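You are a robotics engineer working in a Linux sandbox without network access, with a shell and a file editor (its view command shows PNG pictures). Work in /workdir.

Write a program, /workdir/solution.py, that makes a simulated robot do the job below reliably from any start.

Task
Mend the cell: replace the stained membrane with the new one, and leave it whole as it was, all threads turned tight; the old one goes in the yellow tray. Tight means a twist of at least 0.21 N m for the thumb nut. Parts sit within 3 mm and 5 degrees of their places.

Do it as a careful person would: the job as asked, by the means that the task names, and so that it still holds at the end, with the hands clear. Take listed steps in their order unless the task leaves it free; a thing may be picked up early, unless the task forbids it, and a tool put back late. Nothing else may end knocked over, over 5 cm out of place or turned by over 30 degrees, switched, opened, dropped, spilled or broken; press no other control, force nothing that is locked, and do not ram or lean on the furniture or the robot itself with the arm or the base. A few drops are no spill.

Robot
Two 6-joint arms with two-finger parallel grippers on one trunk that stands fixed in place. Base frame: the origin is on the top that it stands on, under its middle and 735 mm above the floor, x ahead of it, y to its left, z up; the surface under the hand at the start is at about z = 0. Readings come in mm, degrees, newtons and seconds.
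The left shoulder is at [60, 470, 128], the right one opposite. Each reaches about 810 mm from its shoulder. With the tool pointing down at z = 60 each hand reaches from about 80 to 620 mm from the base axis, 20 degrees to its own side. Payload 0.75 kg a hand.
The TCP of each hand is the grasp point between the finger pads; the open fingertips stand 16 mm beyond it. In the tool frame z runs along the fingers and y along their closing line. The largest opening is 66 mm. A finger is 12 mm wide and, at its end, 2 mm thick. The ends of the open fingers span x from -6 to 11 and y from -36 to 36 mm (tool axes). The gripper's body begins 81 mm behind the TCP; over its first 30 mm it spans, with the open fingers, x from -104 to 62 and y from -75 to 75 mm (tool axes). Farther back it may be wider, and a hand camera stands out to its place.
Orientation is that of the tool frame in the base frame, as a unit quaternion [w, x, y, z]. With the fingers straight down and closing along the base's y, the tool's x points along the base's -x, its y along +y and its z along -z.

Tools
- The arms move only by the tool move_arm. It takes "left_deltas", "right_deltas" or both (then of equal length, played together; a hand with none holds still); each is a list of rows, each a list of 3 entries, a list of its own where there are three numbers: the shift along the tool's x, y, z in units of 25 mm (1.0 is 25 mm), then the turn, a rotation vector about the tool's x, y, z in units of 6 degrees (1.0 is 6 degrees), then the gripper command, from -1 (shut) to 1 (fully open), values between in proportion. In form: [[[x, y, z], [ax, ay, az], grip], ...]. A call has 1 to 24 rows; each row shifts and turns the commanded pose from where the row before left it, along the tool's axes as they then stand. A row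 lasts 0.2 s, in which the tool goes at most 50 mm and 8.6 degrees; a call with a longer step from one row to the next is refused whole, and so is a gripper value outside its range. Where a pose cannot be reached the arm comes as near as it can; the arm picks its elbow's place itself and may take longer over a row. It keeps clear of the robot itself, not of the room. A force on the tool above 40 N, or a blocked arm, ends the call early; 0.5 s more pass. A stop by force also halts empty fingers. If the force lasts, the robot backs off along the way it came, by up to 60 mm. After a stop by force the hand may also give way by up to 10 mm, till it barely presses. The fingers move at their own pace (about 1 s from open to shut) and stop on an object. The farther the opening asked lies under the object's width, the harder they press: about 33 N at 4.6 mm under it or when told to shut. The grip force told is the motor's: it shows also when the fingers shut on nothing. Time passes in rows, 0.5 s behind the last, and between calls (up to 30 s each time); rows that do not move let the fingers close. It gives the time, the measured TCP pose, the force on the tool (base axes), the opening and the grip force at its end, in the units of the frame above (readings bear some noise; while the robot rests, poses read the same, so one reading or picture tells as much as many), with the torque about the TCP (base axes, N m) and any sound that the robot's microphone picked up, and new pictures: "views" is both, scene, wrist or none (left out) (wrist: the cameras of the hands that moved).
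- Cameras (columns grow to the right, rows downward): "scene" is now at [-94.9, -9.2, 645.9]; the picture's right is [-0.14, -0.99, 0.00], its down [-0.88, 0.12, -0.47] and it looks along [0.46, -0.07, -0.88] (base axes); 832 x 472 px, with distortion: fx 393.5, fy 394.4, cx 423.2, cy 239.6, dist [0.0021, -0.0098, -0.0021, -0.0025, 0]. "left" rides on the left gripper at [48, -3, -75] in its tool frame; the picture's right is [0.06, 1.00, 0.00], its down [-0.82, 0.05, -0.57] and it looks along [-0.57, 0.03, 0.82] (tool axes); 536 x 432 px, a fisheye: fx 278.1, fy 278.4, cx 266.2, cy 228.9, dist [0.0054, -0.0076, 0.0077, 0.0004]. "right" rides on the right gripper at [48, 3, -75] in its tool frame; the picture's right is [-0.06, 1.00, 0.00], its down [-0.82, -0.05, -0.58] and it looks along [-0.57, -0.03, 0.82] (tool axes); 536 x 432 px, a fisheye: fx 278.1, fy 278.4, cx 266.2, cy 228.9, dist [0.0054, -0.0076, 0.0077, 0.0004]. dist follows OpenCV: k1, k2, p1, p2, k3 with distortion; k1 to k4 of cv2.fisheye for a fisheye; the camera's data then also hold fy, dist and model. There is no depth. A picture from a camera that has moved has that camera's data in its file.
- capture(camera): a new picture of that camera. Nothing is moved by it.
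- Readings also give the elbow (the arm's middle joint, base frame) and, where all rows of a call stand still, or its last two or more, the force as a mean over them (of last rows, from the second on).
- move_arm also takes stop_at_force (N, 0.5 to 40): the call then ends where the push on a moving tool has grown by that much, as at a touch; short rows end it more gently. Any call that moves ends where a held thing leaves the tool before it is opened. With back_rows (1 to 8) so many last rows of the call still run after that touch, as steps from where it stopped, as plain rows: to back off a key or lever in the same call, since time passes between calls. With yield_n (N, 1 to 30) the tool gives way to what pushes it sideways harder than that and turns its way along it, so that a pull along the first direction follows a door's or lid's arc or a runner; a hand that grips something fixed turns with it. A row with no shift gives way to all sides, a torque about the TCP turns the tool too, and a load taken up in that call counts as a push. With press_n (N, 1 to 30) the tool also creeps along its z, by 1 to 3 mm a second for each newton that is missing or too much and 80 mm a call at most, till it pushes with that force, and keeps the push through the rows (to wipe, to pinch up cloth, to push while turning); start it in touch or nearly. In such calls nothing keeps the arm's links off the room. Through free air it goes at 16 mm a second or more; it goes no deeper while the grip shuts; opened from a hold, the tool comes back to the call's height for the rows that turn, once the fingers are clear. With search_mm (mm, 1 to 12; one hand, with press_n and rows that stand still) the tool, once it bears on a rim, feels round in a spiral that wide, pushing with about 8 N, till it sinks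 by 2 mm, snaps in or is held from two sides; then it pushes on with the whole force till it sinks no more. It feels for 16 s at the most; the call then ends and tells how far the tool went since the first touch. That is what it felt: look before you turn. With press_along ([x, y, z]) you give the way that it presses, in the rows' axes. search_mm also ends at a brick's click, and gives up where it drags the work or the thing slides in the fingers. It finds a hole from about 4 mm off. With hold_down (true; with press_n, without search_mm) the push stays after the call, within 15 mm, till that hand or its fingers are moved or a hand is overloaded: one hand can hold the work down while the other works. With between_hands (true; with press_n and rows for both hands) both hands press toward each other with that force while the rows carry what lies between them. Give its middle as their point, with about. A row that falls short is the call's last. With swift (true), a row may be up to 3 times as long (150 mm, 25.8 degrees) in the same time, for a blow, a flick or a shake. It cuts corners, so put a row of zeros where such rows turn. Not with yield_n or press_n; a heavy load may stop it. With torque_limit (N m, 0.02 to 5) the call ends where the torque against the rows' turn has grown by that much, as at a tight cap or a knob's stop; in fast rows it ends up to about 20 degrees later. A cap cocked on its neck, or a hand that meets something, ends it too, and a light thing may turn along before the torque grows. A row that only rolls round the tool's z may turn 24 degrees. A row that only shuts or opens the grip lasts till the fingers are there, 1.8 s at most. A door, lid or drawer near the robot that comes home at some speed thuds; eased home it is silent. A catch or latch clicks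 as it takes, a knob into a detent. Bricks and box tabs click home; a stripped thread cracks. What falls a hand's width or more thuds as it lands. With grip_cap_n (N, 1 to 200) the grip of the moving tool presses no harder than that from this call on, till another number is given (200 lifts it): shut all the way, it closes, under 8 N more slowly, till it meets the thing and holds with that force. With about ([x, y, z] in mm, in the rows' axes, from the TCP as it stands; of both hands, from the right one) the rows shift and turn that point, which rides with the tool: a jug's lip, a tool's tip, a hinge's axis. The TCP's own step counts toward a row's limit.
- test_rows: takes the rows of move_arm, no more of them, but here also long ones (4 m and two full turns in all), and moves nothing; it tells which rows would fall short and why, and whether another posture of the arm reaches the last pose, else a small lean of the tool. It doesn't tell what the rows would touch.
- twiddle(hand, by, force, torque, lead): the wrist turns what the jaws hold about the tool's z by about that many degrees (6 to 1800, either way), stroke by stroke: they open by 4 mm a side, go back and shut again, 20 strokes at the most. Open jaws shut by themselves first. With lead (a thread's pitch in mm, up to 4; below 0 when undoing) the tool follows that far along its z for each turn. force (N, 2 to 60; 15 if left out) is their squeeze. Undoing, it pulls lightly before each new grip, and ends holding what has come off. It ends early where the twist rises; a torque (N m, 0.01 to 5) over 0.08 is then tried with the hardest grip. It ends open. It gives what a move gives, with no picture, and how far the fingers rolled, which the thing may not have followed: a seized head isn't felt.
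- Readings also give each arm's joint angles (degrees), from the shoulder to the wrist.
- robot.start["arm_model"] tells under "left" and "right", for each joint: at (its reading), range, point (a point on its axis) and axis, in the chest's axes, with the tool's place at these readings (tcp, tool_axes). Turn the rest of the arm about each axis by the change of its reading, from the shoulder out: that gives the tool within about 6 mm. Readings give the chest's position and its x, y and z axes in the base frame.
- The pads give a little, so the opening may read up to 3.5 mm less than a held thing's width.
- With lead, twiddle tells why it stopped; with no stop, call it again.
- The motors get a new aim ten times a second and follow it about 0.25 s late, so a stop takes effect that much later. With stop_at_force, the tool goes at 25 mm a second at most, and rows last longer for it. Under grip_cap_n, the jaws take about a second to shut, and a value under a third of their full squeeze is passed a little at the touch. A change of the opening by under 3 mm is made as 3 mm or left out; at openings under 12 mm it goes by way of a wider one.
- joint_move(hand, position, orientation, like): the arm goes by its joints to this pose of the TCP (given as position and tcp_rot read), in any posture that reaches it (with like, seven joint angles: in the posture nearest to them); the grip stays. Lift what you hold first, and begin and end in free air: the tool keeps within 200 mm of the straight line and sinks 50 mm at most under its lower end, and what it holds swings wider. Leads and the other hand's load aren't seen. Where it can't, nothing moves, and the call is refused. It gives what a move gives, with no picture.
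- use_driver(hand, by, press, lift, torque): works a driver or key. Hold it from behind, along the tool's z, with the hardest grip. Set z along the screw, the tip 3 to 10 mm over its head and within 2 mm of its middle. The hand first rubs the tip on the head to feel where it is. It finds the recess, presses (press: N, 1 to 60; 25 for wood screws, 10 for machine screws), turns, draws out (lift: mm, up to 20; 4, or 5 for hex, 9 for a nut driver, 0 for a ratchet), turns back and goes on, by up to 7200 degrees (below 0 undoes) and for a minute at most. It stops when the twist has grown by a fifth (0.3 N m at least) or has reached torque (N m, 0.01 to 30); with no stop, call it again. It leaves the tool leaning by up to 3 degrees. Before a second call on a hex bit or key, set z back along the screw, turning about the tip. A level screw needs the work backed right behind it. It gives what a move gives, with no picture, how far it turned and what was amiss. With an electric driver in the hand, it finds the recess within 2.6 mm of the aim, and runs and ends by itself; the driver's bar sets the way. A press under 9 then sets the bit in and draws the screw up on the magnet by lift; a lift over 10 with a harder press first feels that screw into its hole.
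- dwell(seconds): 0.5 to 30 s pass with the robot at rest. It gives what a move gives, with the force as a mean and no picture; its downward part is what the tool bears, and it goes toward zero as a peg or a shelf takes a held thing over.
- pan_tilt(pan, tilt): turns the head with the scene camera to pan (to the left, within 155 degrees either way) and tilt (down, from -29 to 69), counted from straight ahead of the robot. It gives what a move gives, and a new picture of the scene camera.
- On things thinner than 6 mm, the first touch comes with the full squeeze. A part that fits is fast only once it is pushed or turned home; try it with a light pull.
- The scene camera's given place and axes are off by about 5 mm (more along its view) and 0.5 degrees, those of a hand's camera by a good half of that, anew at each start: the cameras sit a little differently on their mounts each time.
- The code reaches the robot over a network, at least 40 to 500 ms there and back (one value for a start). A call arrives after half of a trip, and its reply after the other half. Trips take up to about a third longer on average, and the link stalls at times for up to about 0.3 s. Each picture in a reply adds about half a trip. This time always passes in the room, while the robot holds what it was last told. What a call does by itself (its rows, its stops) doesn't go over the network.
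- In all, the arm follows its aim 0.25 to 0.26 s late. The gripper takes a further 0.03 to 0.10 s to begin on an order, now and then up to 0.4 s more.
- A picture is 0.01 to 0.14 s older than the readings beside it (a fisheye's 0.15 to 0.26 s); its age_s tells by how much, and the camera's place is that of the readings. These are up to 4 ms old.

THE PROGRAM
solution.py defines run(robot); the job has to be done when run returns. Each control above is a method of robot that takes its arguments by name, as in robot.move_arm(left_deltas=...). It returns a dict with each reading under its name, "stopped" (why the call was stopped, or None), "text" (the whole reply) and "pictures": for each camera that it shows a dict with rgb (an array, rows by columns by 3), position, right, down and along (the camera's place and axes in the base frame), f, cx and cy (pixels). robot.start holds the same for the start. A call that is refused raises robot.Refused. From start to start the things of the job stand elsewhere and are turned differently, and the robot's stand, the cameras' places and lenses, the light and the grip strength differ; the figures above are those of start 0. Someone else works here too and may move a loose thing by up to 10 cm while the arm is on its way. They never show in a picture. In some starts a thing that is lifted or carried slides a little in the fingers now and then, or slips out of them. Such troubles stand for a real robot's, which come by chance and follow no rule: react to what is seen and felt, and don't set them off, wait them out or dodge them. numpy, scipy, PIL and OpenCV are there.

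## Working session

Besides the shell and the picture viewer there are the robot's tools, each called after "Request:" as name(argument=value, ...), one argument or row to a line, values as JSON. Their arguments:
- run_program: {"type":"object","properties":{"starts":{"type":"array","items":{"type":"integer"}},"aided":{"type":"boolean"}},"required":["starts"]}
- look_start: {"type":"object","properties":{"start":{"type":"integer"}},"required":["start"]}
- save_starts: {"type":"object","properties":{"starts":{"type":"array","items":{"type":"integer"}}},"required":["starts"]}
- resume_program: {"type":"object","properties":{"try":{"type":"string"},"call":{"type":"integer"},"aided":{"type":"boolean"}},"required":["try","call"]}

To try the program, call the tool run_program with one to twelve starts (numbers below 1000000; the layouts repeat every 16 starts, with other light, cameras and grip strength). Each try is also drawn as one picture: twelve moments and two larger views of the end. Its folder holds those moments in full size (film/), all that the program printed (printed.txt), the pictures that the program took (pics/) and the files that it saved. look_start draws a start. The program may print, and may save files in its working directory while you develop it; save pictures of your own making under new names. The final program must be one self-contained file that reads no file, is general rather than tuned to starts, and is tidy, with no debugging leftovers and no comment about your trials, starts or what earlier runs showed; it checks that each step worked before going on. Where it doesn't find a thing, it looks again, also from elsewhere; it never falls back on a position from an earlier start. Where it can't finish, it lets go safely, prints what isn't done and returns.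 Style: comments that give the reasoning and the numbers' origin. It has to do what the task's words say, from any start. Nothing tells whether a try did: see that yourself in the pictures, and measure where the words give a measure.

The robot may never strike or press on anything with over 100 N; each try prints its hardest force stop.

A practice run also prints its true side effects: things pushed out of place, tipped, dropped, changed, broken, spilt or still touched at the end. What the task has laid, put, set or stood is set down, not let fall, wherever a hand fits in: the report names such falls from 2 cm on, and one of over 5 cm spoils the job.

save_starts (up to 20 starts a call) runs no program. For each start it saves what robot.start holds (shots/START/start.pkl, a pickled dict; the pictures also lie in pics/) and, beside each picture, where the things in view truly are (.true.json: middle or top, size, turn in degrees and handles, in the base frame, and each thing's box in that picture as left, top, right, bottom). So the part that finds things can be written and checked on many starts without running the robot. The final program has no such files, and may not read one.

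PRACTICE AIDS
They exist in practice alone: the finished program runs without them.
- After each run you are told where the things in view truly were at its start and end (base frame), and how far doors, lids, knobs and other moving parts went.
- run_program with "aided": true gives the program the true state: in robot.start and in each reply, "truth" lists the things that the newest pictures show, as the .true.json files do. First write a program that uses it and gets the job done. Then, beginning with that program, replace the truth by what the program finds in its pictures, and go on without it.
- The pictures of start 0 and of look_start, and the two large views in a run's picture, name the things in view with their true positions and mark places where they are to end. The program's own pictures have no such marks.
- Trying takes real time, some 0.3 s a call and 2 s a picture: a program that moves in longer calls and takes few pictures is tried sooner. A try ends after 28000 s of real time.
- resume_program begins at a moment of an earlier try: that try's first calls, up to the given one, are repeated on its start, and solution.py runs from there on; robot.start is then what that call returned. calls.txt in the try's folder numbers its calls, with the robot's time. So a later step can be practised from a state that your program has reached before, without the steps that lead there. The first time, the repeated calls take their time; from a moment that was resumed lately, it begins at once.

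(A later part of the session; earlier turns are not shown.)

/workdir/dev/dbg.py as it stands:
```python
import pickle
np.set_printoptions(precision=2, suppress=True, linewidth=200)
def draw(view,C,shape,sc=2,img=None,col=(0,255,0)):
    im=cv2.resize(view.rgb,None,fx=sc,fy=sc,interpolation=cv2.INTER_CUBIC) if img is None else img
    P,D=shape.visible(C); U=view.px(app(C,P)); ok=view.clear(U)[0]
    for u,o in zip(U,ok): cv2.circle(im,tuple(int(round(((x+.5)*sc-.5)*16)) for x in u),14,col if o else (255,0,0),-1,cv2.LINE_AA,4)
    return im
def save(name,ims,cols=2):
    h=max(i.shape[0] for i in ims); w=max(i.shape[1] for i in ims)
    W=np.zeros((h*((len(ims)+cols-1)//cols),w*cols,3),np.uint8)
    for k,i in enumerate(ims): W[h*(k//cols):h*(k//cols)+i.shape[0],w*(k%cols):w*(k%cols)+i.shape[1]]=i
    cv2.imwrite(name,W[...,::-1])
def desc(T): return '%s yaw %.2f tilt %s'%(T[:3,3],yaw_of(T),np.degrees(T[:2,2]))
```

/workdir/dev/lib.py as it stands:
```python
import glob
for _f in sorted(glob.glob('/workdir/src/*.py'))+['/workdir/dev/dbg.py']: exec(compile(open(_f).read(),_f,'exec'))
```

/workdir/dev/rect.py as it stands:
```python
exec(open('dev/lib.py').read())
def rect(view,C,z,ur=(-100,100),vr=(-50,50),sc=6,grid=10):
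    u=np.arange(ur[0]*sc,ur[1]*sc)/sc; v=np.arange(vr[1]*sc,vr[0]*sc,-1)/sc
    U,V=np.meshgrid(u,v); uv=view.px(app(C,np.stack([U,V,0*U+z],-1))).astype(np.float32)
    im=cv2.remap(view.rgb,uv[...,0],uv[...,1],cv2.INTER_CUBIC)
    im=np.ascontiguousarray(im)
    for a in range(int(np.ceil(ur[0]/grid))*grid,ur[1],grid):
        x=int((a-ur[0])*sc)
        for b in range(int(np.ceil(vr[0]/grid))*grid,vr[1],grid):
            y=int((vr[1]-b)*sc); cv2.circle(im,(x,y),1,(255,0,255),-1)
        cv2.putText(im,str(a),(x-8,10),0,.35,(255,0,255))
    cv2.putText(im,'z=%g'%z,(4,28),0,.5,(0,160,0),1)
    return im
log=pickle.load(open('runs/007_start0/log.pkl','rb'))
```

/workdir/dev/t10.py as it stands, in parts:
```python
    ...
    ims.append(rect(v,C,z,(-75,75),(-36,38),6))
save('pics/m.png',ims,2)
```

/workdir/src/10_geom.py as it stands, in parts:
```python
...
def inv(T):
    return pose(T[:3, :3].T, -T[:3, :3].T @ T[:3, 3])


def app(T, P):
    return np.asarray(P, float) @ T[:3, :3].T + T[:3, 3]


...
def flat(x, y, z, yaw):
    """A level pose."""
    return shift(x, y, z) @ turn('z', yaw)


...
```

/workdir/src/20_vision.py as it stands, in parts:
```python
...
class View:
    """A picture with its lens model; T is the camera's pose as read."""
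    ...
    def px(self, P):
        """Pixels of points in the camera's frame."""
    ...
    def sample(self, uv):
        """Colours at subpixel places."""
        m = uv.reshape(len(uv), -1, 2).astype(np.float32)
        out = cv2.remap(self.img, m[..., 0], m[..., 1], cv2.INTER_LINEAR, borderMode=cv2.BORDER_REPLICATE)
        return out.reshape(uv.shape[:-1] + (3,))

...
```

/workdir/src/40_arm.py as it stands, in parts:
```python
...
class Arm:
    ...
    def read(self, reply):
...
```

Request:
run_program(
  starts=[24,25,26,27,28,29,30,31,37],
  aided=true,
)

```text
start 24: the program ran to its end; ended at 23 s after 17 calls; force stops 0; side effects: none; picture: runs/009_start24/film.png
truly, at the start (base frame, mm): new membrane middle [185.0, 268.0, 21.0], turned -68.0 degrees; seal frame middle [310.0, 35.0, 51.0], turned -90.0 degrees; feed spacer middle [310.0, 35.0, 57.0], turned -90.0 degrees; cover block middle [310.0, 35.0, 69.0], turned -90.0 degrees; clamp plate middle [310.0, 35.0, 81.0], turned -90.0 degrees; thumb nut middle [310.0, 87.0, 93.0], turned -90.0 degrees; thumb nut middle [310.0, -17.0, 93.0], turned -90.0 degrees; stained membrane middle [310.0, 35.0, 45.0], turned -90.0 degrees; yellow tray inside top [230.0, -200.0, 4.0], turned -90.0 degrees; cell leaflet middle [504.0, 35.0, 133.0], turned -90.0 degrees; tray middle [230.0, -200.0, 14.0], turned -90.0 degrees; membrane rest middle [185.0, 268.0, 9.0], turned -68.0 degrees; model leaflet middle [620.0, -291.0, 133.0], turned 0.0 degrees; box leaflet middle [620.0, 361.0, 133.0], turned -180.0 degrees; oxygen stem middle [318.0, -500.0, 53.0], turned 90.0 degrees; oxygen stem middle [382.0, -500.0, 53.0], turned 90.0 degrees
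truly, at the end (base frame, mm): new membrane middle [185.0, 268.0, 21.0], turned -68.0 degrees; seal frame middle [310.0, 35.0, 51.0], turned -90.0 degrees; feed spacer middle [310.0, 35.0, 57.0], turned -90.0 degrees; cover block middle [310.0, 35.0, 69.0], turned -90.0 degrees; clamp plate middle [310.0, 35.0, 81.0], turned -90.0 degrees; thumb nut middle [310.0, 87.0, 93.0], turned -90.0 degrees; thumb nut middle [310.0, -17.0, 93.0], turned -90.0 degrees; stained membrane middle [310.0, 35.0, 45.0], turned -90.0 degrees; yellow tray inside top [230.0, -200.0, 4.0], turned -90.0 degrees; oxygen stem middle [255.0, -500.0, 53.0], turned 90.0 degrees; membrane rest middle [185.0, 268.0, 9.0], turned -68.0 degrees; oxygen stem middle [318.0, -500.0, 53.0], turned 90.0 degrees; tray middle [230.0, -200.0, 14.0], turned -90.0 degrees; oxygen stem middle [382.0, -500.0, 53.0], turned 90.0 degrees; spacer tube middle [252.0, -580.0, 44.0], turned 0.0 degrees; spacer tube middle [301.0, -580.0, 44.0], turned 0.0 degrees
truly, parts that move: brown sample box right front ear turns from 90 (shut) to 0 (open) degrees: -0 at the start, -0 to -0 on the way, -0 at the end
mount True [ 48.49  -2.98 -73.35]
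mount True [ 47.04   1.35 -75.21]

start 25: the program ran to its end; ended at 28 s after 17 calls; force stops 0; side effects: none; picture: runs/009_start25/film.png
truly, at the start (base frame, mm): new membrane middle [306.0, 328.0, 21.0], turned -112.0 degrees; seal frame middle [310.0, 35.0, 51.0], turned -90.0 degrees; feed spacer middle [310.0, 35.0, 57.0], turned -90.0 degrees; cover block middle [310.0, 35.0, 69.0], turned -90.0 degrees; clamp plate middle [310.0, 35.0, 81.0], turned -90.0 degrees; thumb nut middle [310.0, 87.0, 93.0], turned -90.0 degrees; thumb nut middle [310.0, -17.0, 93.0], turned -90.0 degrees; stained membrane middle [310.0, 35.0, 45.0], turned -90.0 degrees; yellow tray inside top [197.0, 75.0, 4.0], turned -94.0 degrees; membrane rest middle [306.0, 328.0, 9.0], turned -112.0 degrees; cell leaflet middle [504.0, 35.0, 133.0], turned -90.0 degrees; tray middle [197.0, 75.0, 14.0], turned -94.0 degrees; box leaflet middle [620.0, 361.0, 133.0], turned -180.0 degrees; brown sample box right front ear middle [456.0, 514.0, 2.0], turned to -0.0 degrees (shut 90.0, open 0.0); desiccant pot middle [300.0, 570.0, 10.0], turned 175.0 degrees; brown sample box right side middle [558.0, 514.0, 2.0], turned to -0.0 degrees (shut 90.0, open 0.0)
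truly, at the end (base frame, mm): new membrane middle [306.0, 328.0, 21.0], turned -112.0 degrees; seal frame middle [310.0, 35.0, 51.0], turned -90.0 degrees; feed spacer middle [310.0, 35.0, 57.0], turned -90.0 degrees; cover block middle [310.0, 35.0, 69.0], turned -90.0 degrees; clamp plate middle [310.0, 35.0, 81.0], turned -90.0 degrees; thumb nut middle [310.0, 87.0, 93.0], turned -90.0 degrees; thumb nut middle [310.0, -17.0, 93.0], turned -90.0 degrees; stained membrane middle [310.0, 35.0, 45.0], turned -90.0 degrees; yellow tray inside top [197.0, 75.0, 4.0], turned -94.0 degrees; oxygen stem middle [255.0, -500.0, 53.0], turned 90.0 degrees; oxygen stem middle [318.0, -500.0, 53.0], turned 90.0 degrees; membrane rest middle [306.0, 328.0, 9.0], turned -112.0 degrees; oxygen stem middle [382.0, -500.0, 53.0], turned 90.0 degrees; spacer tube middle [252.0, -580.0, 44.0], turned 0.0 degrees; spacer tube middle [301.0, -580.0, 44.0], turned 0.0 degrees; oxygen stem middle [445.0, -500.0, 53.0], turned 90.0 degrees
truly, parts that move: brown sample box right front ear turns from 90 (shut) to 0 (open) degrees: -0 at the start, -0 to -0 on the way, -0 at the end; brown sample box right side turns from 90 (shut) to 0 (open) degrees: -0 at the start, -0 to -0 on the way, -0 at the end; brown sample box inner wall turns from 90 (shut) to 0 (open) degrees: 0 at the start, 0 to 0 on the way, 0 at the end
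mount True [ 47.41  -3.3  -76.25]
mount True [ 50.48   5.39 -78.17]

start 26: the program ran to its end; ended at 24 s after 17 calls; force stops 0; side effects: none; picture: runs/009_start26/film.png
truly, at the start (base frame, mm): new membrane middle [117.0, 100.0, 21.0], turned -81.0 degrees; seal frame middle [310.0, -65.0, 51.0], turned -90.0 degrees; feed spacer middle [310.0, -65.0, 57.0], turned -90.0 degrees; cover block middle [310.0, -65.0, 69.0], turned -90.0 degrees; clamp plate middle [310.0, -65.0, 81.0], turned -90.0 degrees; thumb nut middle [310.0, -13.0, 93.0], turned -90.0 degrees; thumb nut middle [310.0, -117.0, 93.0], turned -90.0 degrees; stained membrane middle [310.0, -65.0, 45.0], turned -90.0 degrees; yellow tray inside top [230.0, -300.0, 4.0], turned -90.0 degrees; cell leaflet middle [504.0, -65.0, 133.0], turned -90.0 degrees; tray middle [230.0, -300.0, 14.0], turned -90.0 degrees; membrane rest middle [117.0, 100.0, 9.0], turned -81.0 degrees; box leaflet middle [620.0, 261.0, 133.0], turned -180.0 degrees; brown sample box right front ear middle [456.0, 414.0, 2.0], turned to -0.0 degrees (shut 90.0, open 0.0); model leaflet middle [620.0, -391.0, 133.0], turned 0.0 degrees
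truly, at the end (base frame, mm): new membrane middle [117.0, 100.0, 21.0], turned -81.0 degrees; seal frame middle [310.0, -65.0, 51.0], turned -90.0 degrees; feed spacer middle [310.0, -65.0, 57.0], turned -90.0 degrees; cover block middle [310.0, -65.0, 69.0], turned -90.0 degrees; clamp plate middle [310.0, -65.0, 81.0], turned -90.0 degrees; thumb nut middle [310.0, -13.0, 93.0], turned -90.0 degrees; thumb nut middle [310.0, -117.0, 93.0], turned -90.0 degrees; stained membrane middle [310.0, -65.0, 45.0], turned -90.0 degrees; yellow tray inside top [230.0, -300.0, 4.0], turned -90.0 degrees; tray middle [230.0, -300.0, 14.0], turned -90.0 degrees; desiccant pot middle [300.0, 470.0, 10.0], turned 175.0 degrees; oxygen stem middle [255.0, -600.0, 53.0], turned 90.0 degrees; oxygen stem middle [318.0, -600.0, 53.0], turned 90.0 degrees; membrane rest middle [117.0, 100.0, 9.0], turned -81.0 degrees; powder tin middle [300.0, 590.0, 10.0], turned -170.0 degrees; brown sample box right front ear middle [456.0, 414.0, 2.0], turned to -0.0 degrees (shut 90.0, open 0.0)
truly, parts that move: brown sample box right front ear turns from 90 (shut) to 0 (open) degrees: -0 at the start, -0 to -0 on the way, -0 at the end; brown sample box inner wall turns from 90 (shut) to 0 (open) degrees: 0 at the start, 0 to 0 on the way, 0 at the end
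mount True [ 48.62  -4.81 -71.75]
mount True [ 49.6    3.38 -76.19]

start 27: the program ran to its end; ended at 25 s after 17 calls; force stops 0; side effects: none; picture: runs/009_start27/film.png
truly, at the start (base frame, mm): new membrane middle [136.0, 170.0, 21.0], turned -124.0 degrees; seal frame middle [260.0, 35.0, 51.0], turned -90.0 degrees; feed spacer middle [260.0, 35.0, 57.0], turned -90.0 degrees; cover block middle [260.0, 35.0, 69.0], turned -90.0 degrees; clamp plate middle [260.0, 35.0, 81.0], turned -90.0 degrees; thumb nut middle [260.0, 87.0, 93.0], turned -90.0 degrees; thumb nut middle [260.0, -17.0, 93.0], turned -90.0 degrees; stained membrane middle [260.0, 35.0, 45.0], turned -90.0 degrees; yellow tray inside top [180.0, -200.0, 4.0], turned -90.0 degrees; cell leaflet middle [465.0, 37.0, 133.0], turned -89.0 degrees; tray middle [180.0, -200.0, 14.0], turned -90.0 degrees; membrane rest middle [136.0, 170.0, 9.0], turned -124.0 degrees; model leaflet middle [570.0, -291.0, 133.0], turned 0.0 degrees; box leaflet middle [570.0, 361.0, 133.0], turned -180.0 degrees; oxygen stem middle [332.0, -500.0, 53.0], turned 90.0 degrees; oxygen stem middle [395.0, -500.0, 53.0], turned 90.0 degrees
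truly, at the end (base frame, mm): new membrane middle [136.0, 170.0, 21.0], turned -124.0 degrees; seal frame middle [260.0, 35.0, 51.0], turned -90.0 degrees; feed spacer middle [260.0, 35.0, 57.0], turned -90.0 degrees; cover block middle [260.0, 35.0, 69.0], turned -90.0 degrees; clamp plate middle [260.0, 35.0, 81.0], turned -90.0 degrees; thumb nut middle [260.0, 87.0, 93.0], turned -90.0 degrees; thumb nut middle [260.0, -17.0, 93.0], turned -90.0 degrees; stained membrane middle [260.0, 35.0, 45.0], turned -90.0 degrees; yellow tray inside top [180.0, -200.0, 4.0], turned -90.0 degrees; oxygen stem middle [205.0, -500.0, 53.0], turned 90.0 degrees; oxygen stem middle [268.0, -500.0, 53.0], turned 90.0 degrees; tray middle [180.0, -200.0, 14.0], turned -90.0 degrees; oxygen stem middle [332.0, -500.0, 53.0], turned 90.0 degrees; membrane rest middle [136.0, 170.0, 9.0], turned -124.0 degrees; oxygen stem middle [395.0, -500.0, 53.0], turned 90.0 degrees; spacer tube middle [202.0, -580.0, 44.0], turned 0.0 degrees
truly, parts that move: brown sample box right front ear turns from 90 (shut) to 0 (open) degrees: -0 at the start, -0 to -0 on the way, -0 at the end
mount True [ 43.62  -5.15 -74.92]
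mount True [ 48.1    4.32 -77.3 ]

start 28: the program ran to its end; ended at 26 s after 17 calls; force stops 0; side effects: none; picture: runs/009_start28/film.png
truly, at the start (base frame, mm): new membrane middle [113.0, 222.0, 21.0], turned -122.0 degrees; seal frame middle [310.0, 85.0, 51.0], turned -90.0 degrees; feed spacer middle [310.0, 85.0, 57.0], turned -90.0 degrees; cover block middle [310.0, 85.0, 69.0], turned -90.0 degrees; clamp plate middle [310.0, 85.0, 81.0], turned -90.0 degrees; thumb nut middle [310.0, 137.0, 93.0], turned -90.0 degrees; thumb nut middle [310.0, 33.0, 93.0], turned -90.0 degrees; stained membrane middle [310.0, 85.0, 45.0], turned -90.0 degrees; yellow tray inside top [230.0, -150.0, 4.0], turned -90.0 degrees; tray middle [230.0, -150.0, 14.0], turned -90.0 degrees; cell leaflet middle [529.0, 86.0, 133.0], turned -90.0 degrees; box leaflet middle [620.0, 411.0, 133.0], turned -180.0 degrees; membrane rest middle [113.0, 222.0, 9.0], turned -122.0 degrees; brown sample box right front ear middle [456.0, 564.0, 2.0], turned to -0.0 degrees (shut 90.0, open 0.0); desiccant pot middle [300.0, 620.0, 10.0], turned 175.0 degrees; model leaflet middle [620.0, -241.0, 133.0], turned 0.0 degrees
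truly, at the end (base frame, mm): new membrane middle [113.0, 222.0, 21.0], turned -122.0 degrees; seal frame middle [310.0, 85.0, 51.0], turned -90.0 degrees; feed spacer middle [310.0, 85.0, 57.0], turned -90.0 degrees; cover block middle [310.0, 85.0, 69.0], turned -90.0 degrees; clamp plate middle [310.0, 85.0, 81.0], turned -90.0 degrees; thumb nut middle [310.0, 137.0, 93.0], turned -90.0 degrees; thumb nut middle [310.0, 33.0, 93.0], turned -90.0 degrees; stained membrane middle [310.0, 85.0, 45.0], turned -90.0 degrees; yellow tray inside top [230.0, -150.0, 4.0], turned -90.0 degrees; oxygen stem middle [255.0, -450.0, 53.0], turned 90.0 degrees; oxygen stem middle [318.0, -450.0, 53.0], turned 90.0 degrees; membrane rest middle [113.0, 222.0, 9.0], turned -122.0 degrees; oxygen stem middle [382.0, -450.0, 53.0], turned 90.0 degrees; spacer tube middle [252.0, -530.0, 44.0], turned 0.0 degrees; spacer tube middle [301.0, -530.0, 44.0], turned 0.0 degrees; tray middle [230.0, -150.0, 14.0], turned -90.0 degrees
truly, parts that move: brown sample box right front ear turns from 90 (shut) to 0 (open) degrees: -0 at the start, -0 to -0 on the way, -0 at the end
mount True [ 44.39  -3.01 -77.61]
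mount True [ 43.73   3.34 -73.82]

start 29: the program ran to its end; ended at 30 s after 17 calls; force stops 0; side effects: none; picture: runs/009_start29/film.png
truly, at the start (base frame, mm): new membrane middle [295.0, 264.0, 21.0], turned -80.0 degrees; seal frame middle [310.0, -15.0, 51.0], turned -90.0 degrees; feed spacer middle [310.0, -15.0, 57.0], turned -90.0 degrees; cover block middle [310.0, -15.0, 69.0], turned -90.0 degrees; clamp plate middle [310.0, -15.0, 81.0], turned -90.0 degrees; thumb nut middle [310.0, 37.0, 93.0], turned -90.0 degrees; thumb nut middle [310.0, -67.0, 93.0], turned -90.0 degrees; stained membrane middle [310.0, -15.0, 45.0], turned -90.0 degrees; yellow tray inside top [230.0, -250.0, 4.0], turned -90.0 degrees; cell leaflet middle [504.0, -15.0, 133.0], turned -90.0 degrees; tray middle [230.0, -250.0, 14.0], turned -90.0 degrees; membrane rest middle [295.0, 264.0, 9.0], turned -80.0 degrees; box leaflet middle [620.0, 311.0, 133.0], turned -180.0 degrees; model leaflet middle [620.0, -341.0, 133.0], turned 0.0 degrees; oxygen stem middle [318.0, -550.0, 53.0], turned 90.0 degrees; oxygen stem middle [255.0, -550.0, 53.0], turned 90.0 degrees
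truly, at the end (base frame, mm): new membrane middle [295.0, 264.0, 21.0], turned -80.0 degrees; seal frame middle [310.0, -15.0, 51.0], turned -90.0 degrees; feed spacer middle [310.0, -15.0, 57.0], turned -90.0 degrees; cover block middle [310.0, -15.0, 69.0], turned -90.0 degrees; clamp plate middle [310.0, -15.0, 81.0], turned -90.0 degrees; thumb nut middle [310.0, 37.0, 93.0], turned -90.0 degrees; thumb nut middle [310.0, -67.0, 93.0], turned -90.0 degrees; stained membrane middle [310.0, -15.0, 45.0], turned -90.0 degrees; yellow tray inside top [230.0, -250.0, 4.0], turned -90.0 degrees; tray middle [230.0, -250.0, 14.0], turned -90.0 degrees; membrane rest middle [295.0, 264.0, 9.0], turned -80.0 degrees; oxygen stem middle [255.0, -550.0, 53.0], turned 90.0 degrees; oxygen stem middle [318.0, -550.0, 53.0], turned 90.0 degrees; desiccant pot middle [300.0, 520.0, 10.0], turned 175.0 degrees; oxygen stem middle [382.0, -550.0, 53.0], turned 90.0 degrees; spacer tube middle [252.0, -630.0, 44.0], turned 0.0 degrees
truly, parts that move: brown sample box right front ear turns from 90 (shut) to 0 (open) degrees: -0 at the start, -0 to -0 on the way, -0 at the end; brown sample box inner wall turns from 90 (shut) to 0 (open) degrees: 0 at the start, 0 to 0 on the way, 0 at the end
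mount True [ 49.75  -2.16 -76.57]
mount True [ 47.46   3.56 -81.13]

start 30: the program ran to its end; ended at 24 s after 17 calls; force stops 0; side effects: none; picture: runs/009_start30/film.png
truly, at the start (base frame, mm): new membrane middle [237.0, 323.0, 21.0], turned -117.0 degrees; seal frame middle [310.0, 35.0, 51.0], turned -90.0 degrees; feed spacer middle [310.0, 35.0, 57.0], turned -90.0 degrees; cover block middle [310.0, 35.0, 69.0], turned -90.0 degrees; clamp plate middle [310.0, 35.0, 81.0], turned -90.0 degrees; thumb nut middle [310.0, 87.0, 93.0], turned -90.0 degrees; thumb nut middle [310.0, -17.0, 93.0], turned -90.0 degrees; stained membrane middle [310.0, 35.0, 45.0], turned -90.0 degrees; yellow tray inside top [230.0, -200.0, 4.0], turned -90.0 degrees; cell leaflet middle [491.0, 37.0, 133.0], turned -91.0 degrees; tray middle [230.0, -200.0, 14.0], turned -90.0 degrees; membrane rest middle [237.0, 323.0, 9.0], turned -117.0 degrees; model leaflet middle [620.0, -291.0, 133.0], turned 0.0 degrees; box leaflet middle [620.0, 362.0, 133.0], turned -180.0 degrees; oxygen stem middle [319.0, -500.0, 53.0], turned 90.0 degrees; oxygen stem middle [382.0, -500.0, 53.0], turned 90.0 degrees
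truly, at the end (base frame, mm): new membrane middle [237.0, 323.0, 21.0], turned -117.0 degrees; seal frame middle [310.0, 35.0, 51.0], turned -90.0 degrees; feed spacer middle [310.0, 35.0, 57.0], turned -90.0 degrees; cover block middle [310.0, 35.0, 69.0], turned -90.0 degrees; clamp plate middle [310.0, 35.0, 81.0], turned -90.0 degrees; thumb nut middle [310.0, 87.0, 93.0], turned -90.0 degrees; thumb nut middle [310.0, -17.0, 93.0], turned -90.0 degrees; stained membrane middle [310.0, 35.0, 45.0], turned -90.0 degrees; yellow tray inside top [230.0, -200.0, 4.0], turned -90.0 degrees; membrane rest middle [237.0, 323.0, 9.0], turned -117.0 degrees; oxygen stem middle [255.0, -500.0, 53.0], turned 90.0 degrees; oxygen stem middle [319.0, -500.0, 53.0], turned 90.0 degrees; tray middle [230.0, -200.0, 14.0], turned -90.0 degrees; oxygen stem middle [382.0, -500.0, 53.0], turned 90.0 degrees; spacer tube middle [252.0, -580.0, 44.0], turned 0.0 degrees; spacer tube middle [301.0, -580.0, 44.0], turned 0.0 degrees
truly, parts that move: brown sample box right front ear turns from 90 (shut) to 0 (open) degrees: -0 at the start, -0 to -0 on the way, -0 at the end
mount True [ 50.98  -3.45 -77.6 ]
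mount True [ 43.86   0.58 -75.44]

start 31: the program ran to its end; ended at 27 s after 17 calls; force stops 0; side effects: none; picture: runs/009_start31/film.png
truly, at the start (base frame, mm): new membrane middle [109.0, 206.0, 21.0], turned -75.0 degrees; seal frame middle [310.0, 85.0, 51.0], turned -90.0 degrees; feed spacer middle [310.0, 85.0, 57.0], turned -90.0 degrees; cover block middle [310.0, 85.0, 69.0], turned -90.0 degrees; clamp plate middle [310.0, 85.0, 81.0], turned -90.0 degrees; thumb nut middle [310.0, 137.0, 93.0], turned -90.0 degrees; thumb nut middle [310.0, 33.0, 93.0], turned -90.0 degrees; stained membrane middle [310.0, 85.0, 45.0], turned -90.0 degrees; yellow tray inside top [230.0, -150.0, 4.0], turned -90.0 degrees; cell leaflet middle [490.0, 88.0, 133.0], turned -91.0 degrees; tray middle [230.0, -150.0, 14.0], turned -90.0 degrees; box leaflet middle [620.0, 411.0, 133.0], turned -180.0 degrees; membrane rest middle [109.0, 206.0, 9.0], turned -75.0 degrees; brown sample box right front ear middle [456.0, 564.0, 2.0], turned to -0.0 degrees (shut 90.0, open 0.0); desiccant pot middle [300.0, 620.0, 10.0], turned 175.0 degrees; brown sample box right side middle [558.0, 564.0, 2.0], turned to -0.0 degrees (shut 90.0, open 0.0)
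truly, at the end (base frame, mm): new membrane middle [109.0, 206.0, 21.0], turned -75.0 degrees; seal frame middle [310.0, 85.0, 51.0], turned -90.0 degrees; feed spacer middle [310.0, 85.0, 57.0], turned -90.0 degrees; cover block middle [310.0, 85.0, 69.0], turned -90.0 degrees; clamp plate middle [310.0, 85.0, 81.0], turned -90.0 degrees; thumb nut middle [310.0, 137.0, 93.0], turned -90.0 degrees; thumb nut middle [310.0, 33.0, 93.0], turned -90.0 degrees; stained membrane middle [310.0, 85.0, 45.0], turned -90.0 degrees; yellow tray inside top [230.0, -150.0, 4.0], turned -90.0 degrees; oxygen stem middle [255.0, -450.0, 53.0], turned 90.0 degrees; oxygen stem middle [318.0, -450.0, 53.0], turned 90.0 degrees; oxygen stem middle [382.0, -450.0, 53.0], turned 90.0 degrees; membrane rest middle [109.0, 206.0, 9.0], turned -75.0 degrees; spacer tube middle [252.0, -530.0, 44.0], turned 0.0 degrees; spacer tube middle [301.0, -530.0, 44.0], turned 0.0 degrees; tray middle [230.0, -150.0, 14.0], turned -90.0 degrees
truly, parts that move: brown sample box right front ear turns from 90 (shut) to 0 (open) degrees: -0 at the start, -0 to -0 on the way, -0 at the end; brown sample box right side turns from 90 (shut) to 0 (open) degrees: -0 at the start, -0 to -0 on the way, -0 at the end
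mount True [ 50.29  -2.34 -77.76]
mount True [ 41.78  -1.27 -71.14]

start 37: the program ran to its end; ended at 24 s after 17 calls; force stops 0; side effects: none; picture: runs/009_start37/film.png
truly, at the start (base frame, mm): new membrane middle [84.0, 194.0, 21.0], turned -127.0 degrees; seal frame middle [260.0, -15.0, 51.0], turned -90.0 degrees; feed spacer middle [260.0, -15.0, 57.0], turned -90.0 degrees; cover block middle [260.0, -15.0, 69.0], turned -90.0 degrees; clamp plate middle [260.0, -15.0, 81.0], turned -90.0 degrees; thumb nut middle [260.0, 37.0, 93.0], turned -90.0 degrees; thumb nut middle [260.0, -67.0, 93.0], turned -90.0 degrees; stained membrane middle [260.0, -15.0, 45.0], turned -90.0 degrees; yellow tray inside top [180.0, -250.0, 4.0], turned -90.0 degrees; cell leaflet middle [424.0, -14.0, 133.0], turned -92.0 degrees; tray middle [180.0, -250.0, 14.0], turned -90.0 degrees; model leaflet middle [570.0, -341.0, 133.0], turned 0.0 degrees; membrane rest middle [84.0, 194.0, 9.0], turned -127.0 degrees; box leaflet middle [570.0, 311.0, 133.0], turned -180.0 degrees; oxygen stem middle [332.0, -550.0, 53.0], turned 90.0 degrees; oxygen stem middle [268.0, -550.0, 53.0], turned 90.0 degrees
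truly, at the end (base frame, mm): new membrane middle [84.0, 194.0, 21.0], turned -127.0 degrees; seal frame middle [260.0, -15.0, 51.0], turned -90.0 degrees; feed spacer middle [260.0, -15.0, 57.0], turned -90.0 degrees; cover block middle [260.0, -15.0, 69.0], turned -90.0 degrees; clamp plate middle [260.0, -15.0, 81.0], turned -90.0 degrees; thumb nut middle [260.0, 37.0, 93.0], turned -90.0 degrees; thumb nut middle [260.0, -67.0, 93.0], turned -90.0 degrees; stained membrane middle [260.0, -15.0, 45.0], turned -90.0 degrees; yellow tray inside top [180.0, -250.0, 4.0], turned -90.0 degrees; tray middle [180.0, -250.0, 14.0], turned -90.0 degrees; oxygen stem middle [205.0, -550.0, 53.0], turned 90.0 degrees; oxygen stem middle [268.0, -550.0, 53.0], turned 90.0 degrees; membrane rest middle [84.0, 194.0, 9.0], turned -127.0 degrees; oxygen stem middle [332.0, -550.0, 53.0], turned 90.0 degrees; desiccant pot middle [250.0, 520.0, 10.0], turned 175.0 degrees; oxygen stem middle [395.0, -550.0, 53.0], turned 90.0 degrees
truly, parts that move: brown sample box right front ear turns from 90 (shut) to 0 (open) degrees: -0 at the start, -0 to -0 on the way, -0 at the end; brown sample box inner wall turns from 90 (shut) to 0 (open) degrees: 0 at the start, 0 to 0 on the way, 0 at the end
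mount True [ 44.49  -0.84 -75.99]
mount True [ 44.45   2.78 -75.3 ]
```

```bash
cd /workdir; cat > dev/t11.py <<'E'
exec(open('dev/lib.py').read())
import sys
fs=sorted(glob.glob('runs/00[89]_start*/log.pkl'),key=lambda f:int(f.split('start')[1].split('/')[0])%16)
ims=[]
for f in fs:
    log=pickle.load(open(f,'rb')); v=View(log[1]['pic'])
    x=np.arange(520,-140,-1.7); y=np.arange(480,-480,-1.7)
    Y,X=np.meshgrid(y,x); uv=v.px(app(inv(v.T),np.stack([X,Y,0*X],-1))).astype(np.float32)
    im=cv2.remap(v.rgb,uv[...,0],uv[...,1],cv2.INTER_LINEAR); cv2.putText(im,f[9:-8],(5,18),0,.6,(255,0,255),1)
    ims.append(im)
save('pics/m.png',ims[:9],3); save('pics/m2.png',ims[9:],3)
E
python3 dev/t11.py
```

```text
(no output)
```

View /workdir/pics/m.png

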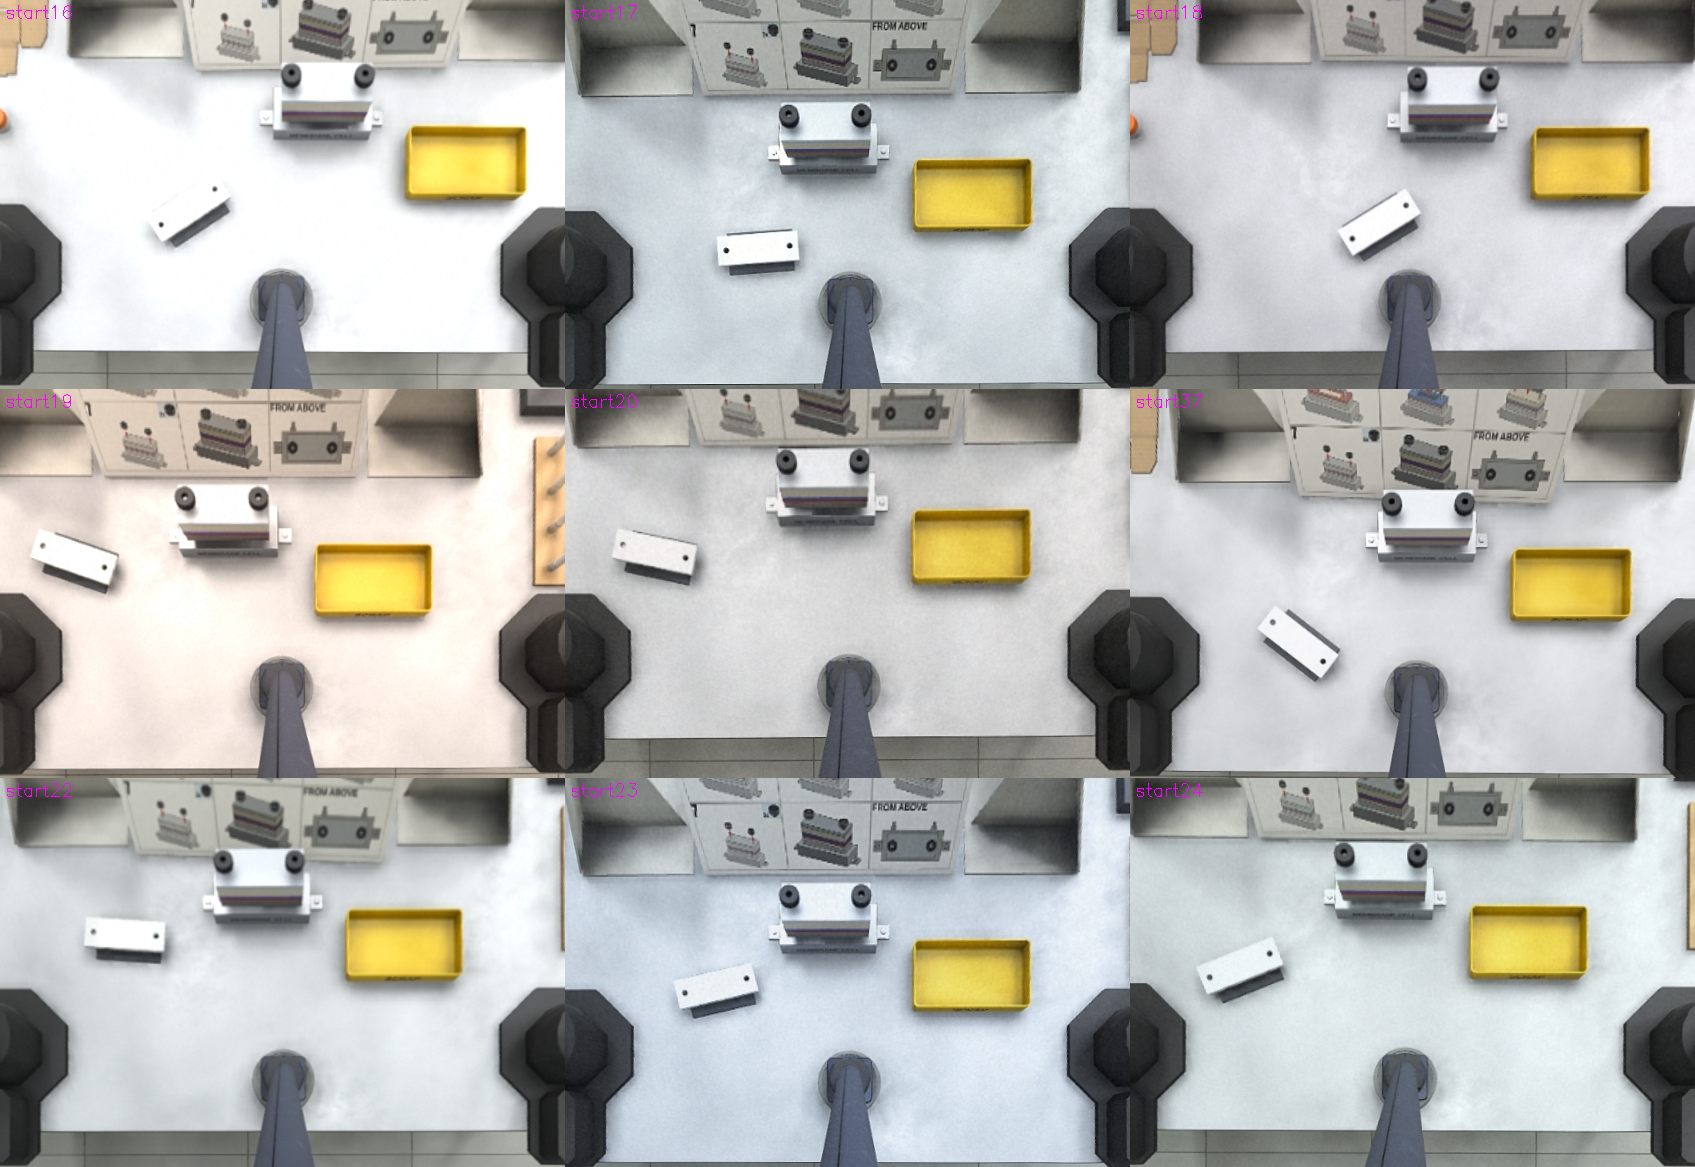

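```bash
cd /workdir; cat > dev/t12.py <<'E'
exec(open('dev/lib.py').read())
fs=sorted(glob.glob('runs/00[89]_start*/log.pkl'),key=lambda f:int(f.split('start')[1].split('/')[0])%16)
ims=[]
for f in fs:
    log=pickle.load(open(f,'rb'))
    for k in (3,):
        im=log[k]['pic']['rgb'].copy(); cv2.putText(im,f[9:-8],(5,18),0,.6,(255,0,255),1); ims.append(cv2.resize(im,None,fx=.75,fy=.75,interpolation=cv2.INTER_AREA))
for f in fs[:4]:
    log=pickle.load(open(f,'rb'))
    im=log[5]['pic']['rgb'].copy(); ims.append(cv2.resize(im,None,fx=.75,fy=.75,interpolation=cv2.INTER_AREA))
save('pics/m.png',ims,4)
E
python3 dev/t12.py
```

```text
(no output)
```

View /workdir/pics/m2.png

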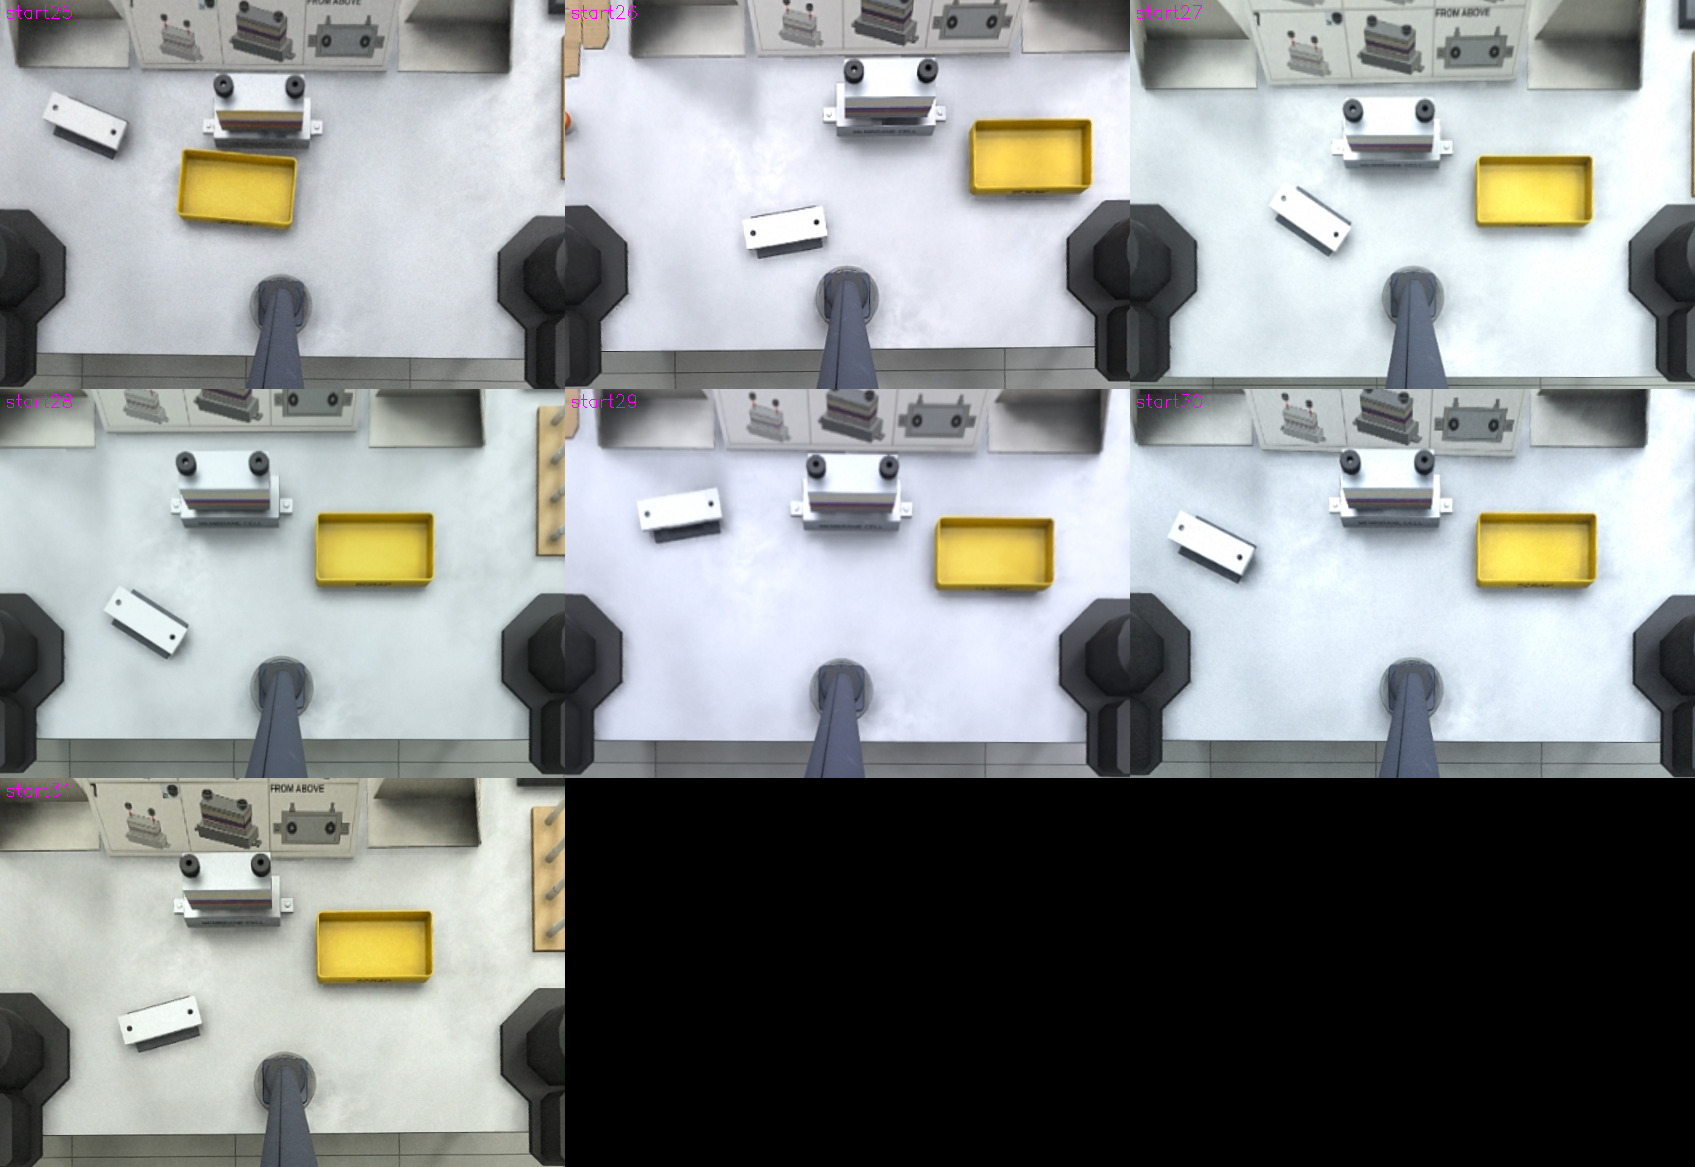

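View /workdir/pics/m.png

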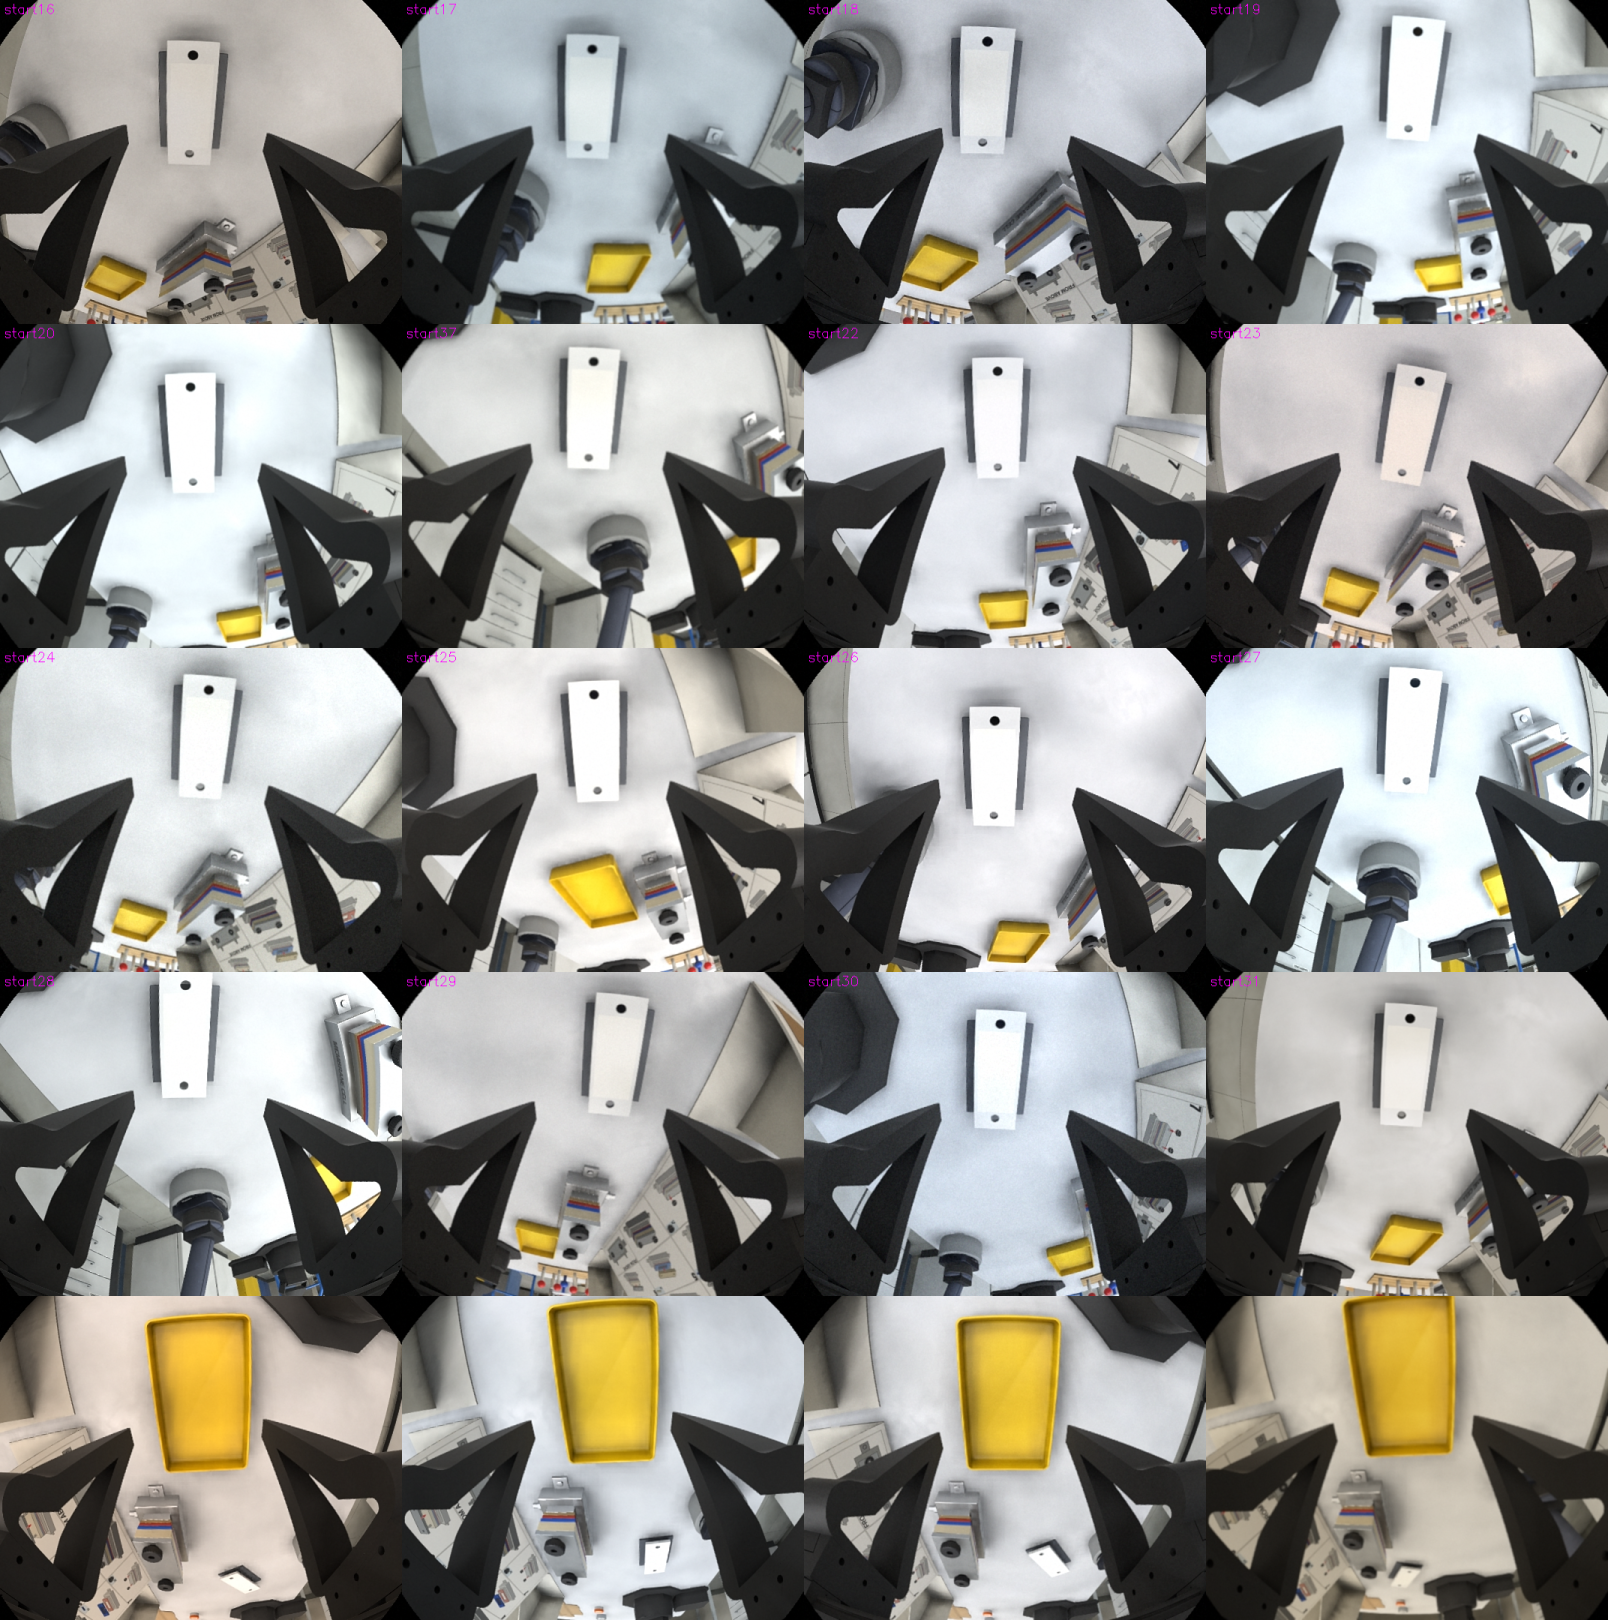

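```bash
cd /workdir; cat > dev/t10.py <<'E'
exec(open('dev/rect.py').read())
ims=[]
def crop(i,x0,y0,w=110,h=110,g=.6):
    im=log[i]['pic']['rgb'][y0:y0+h,x0:x0+w]
    return cv2.resize((255*(im/255)**g).astype(np.uint8),(550,550),interpolation=cv2.INTER_CUBIC)
ims=[crop(1,215,135),crop(42,110,340),crop(12,205,0,g=1.3),crop(44,110,50,g=1.3),crop(44,150,220,g=1.3),crop(19,205,0,g=1.3)]
save('pics/m.png',ims,3)
for i,name,z in ((14,'clamp',8),(21,'cover',16),(28,'spacer',7),(35,'seal',6),(42,'old',10)):
    e=log[i]; v=View(e['pic']); t=[t for t in e['truth'] if name in t['name'].replace('stained','old')][0]
    print(t)
    T=flat(*t['centre'][:2],t['foot_top_z'][1],t['yaw'])
    P=np.array([[u,w,0] for u in (-60,-44,44,60) for w in (-19,19)])
    g=v.img[::4,::4].reshape(-1,3); white=np.median(g[g.min(1)>np.percentile(g.min(1),65)],0)
    print(name,'white',white, np.median(v.sample(v.px(app(inv(e['cam'])@T,P)))/white,0))
    e2=log[46]; v=View(e2['pic']); t=[t for t in e['truth'] if name in t['name'].replace('stained','old')][0]
    g=v.img[::4,::4].reshape(-1,3); white=np.median(g[g.min(1)>np.percentile(g.min(1),65)],0)
    print('   scene',white,np.median(v.sample(v.px(app(inv(v.T)@T,P)))/white,0))
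E
python3 dev/t10.py
```

```text
{'name': 'clamp plate', 'centre': [112.0, -132.0, 4.0], 'size': [132.0, 56.0, 8.0], 'yaw': -90.0, 'tilt': 0, 'foot_top_z': [0.0, 8.0]}
clamp white [208.12 211.55 212.38] [0.74 0.75 0.76]
   scene [230.65 230.31 230.67] [0.92 0.92 0.92]
{'name': 'cover block', 'centre': [192.0, 37.0, 11.0], 'size': [132.0, 54.0, 16.0], 'yaw': -90.0, 'tilt': 3, 'foot_top_z': [0.0, 23.0]}
cover white [202.67 204.8  200.77] [0.97 0.93 0.82]
   scene [230.65 230.31 230.67] [0.85 0.84 0.8 ]
{'name': 'feed spacer', 'centre': [111.0, 15.0, 4.0], 'size': [132.0, 52.0, 7.0], 'yaw': -90.0, 'tilt': 0, 'foot_top_z': [0.0, 7.0]}
spacer white [195.79 199.16 199.29] [0.27 0.48 0.94]
   scene [230.65 230.31 230.67] [0.61 0.64 0.83]
{'name': 'seal frame', 'centre': [121.0, -282.0, 3.0], 'size': [132.0, 50.0, 6.0], 'yaw': -90.0, 'tilt': 0, 'foot_top_z': [0.0, 6.0]}
seal white [167.54 170.54 171.97] [1.01 0.39 0.31]
   scene [230.65 230.31 230.67] [0.88 0.71 0.7 ]
{'name': 'stained membrane', 'centre': [238.0, -303.0, 7.0], 'size': [132.0, 48.0, 6.0], 'yaw': -91.0, 'tilt': 0, 'foot_top_z': [4.0, 10.0]}
old white [169.91 167.87 158.92] [0.93 0.83 0.63]
   scene [230.65 230.31 230.67] [0.87 0.73 0.34]
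```

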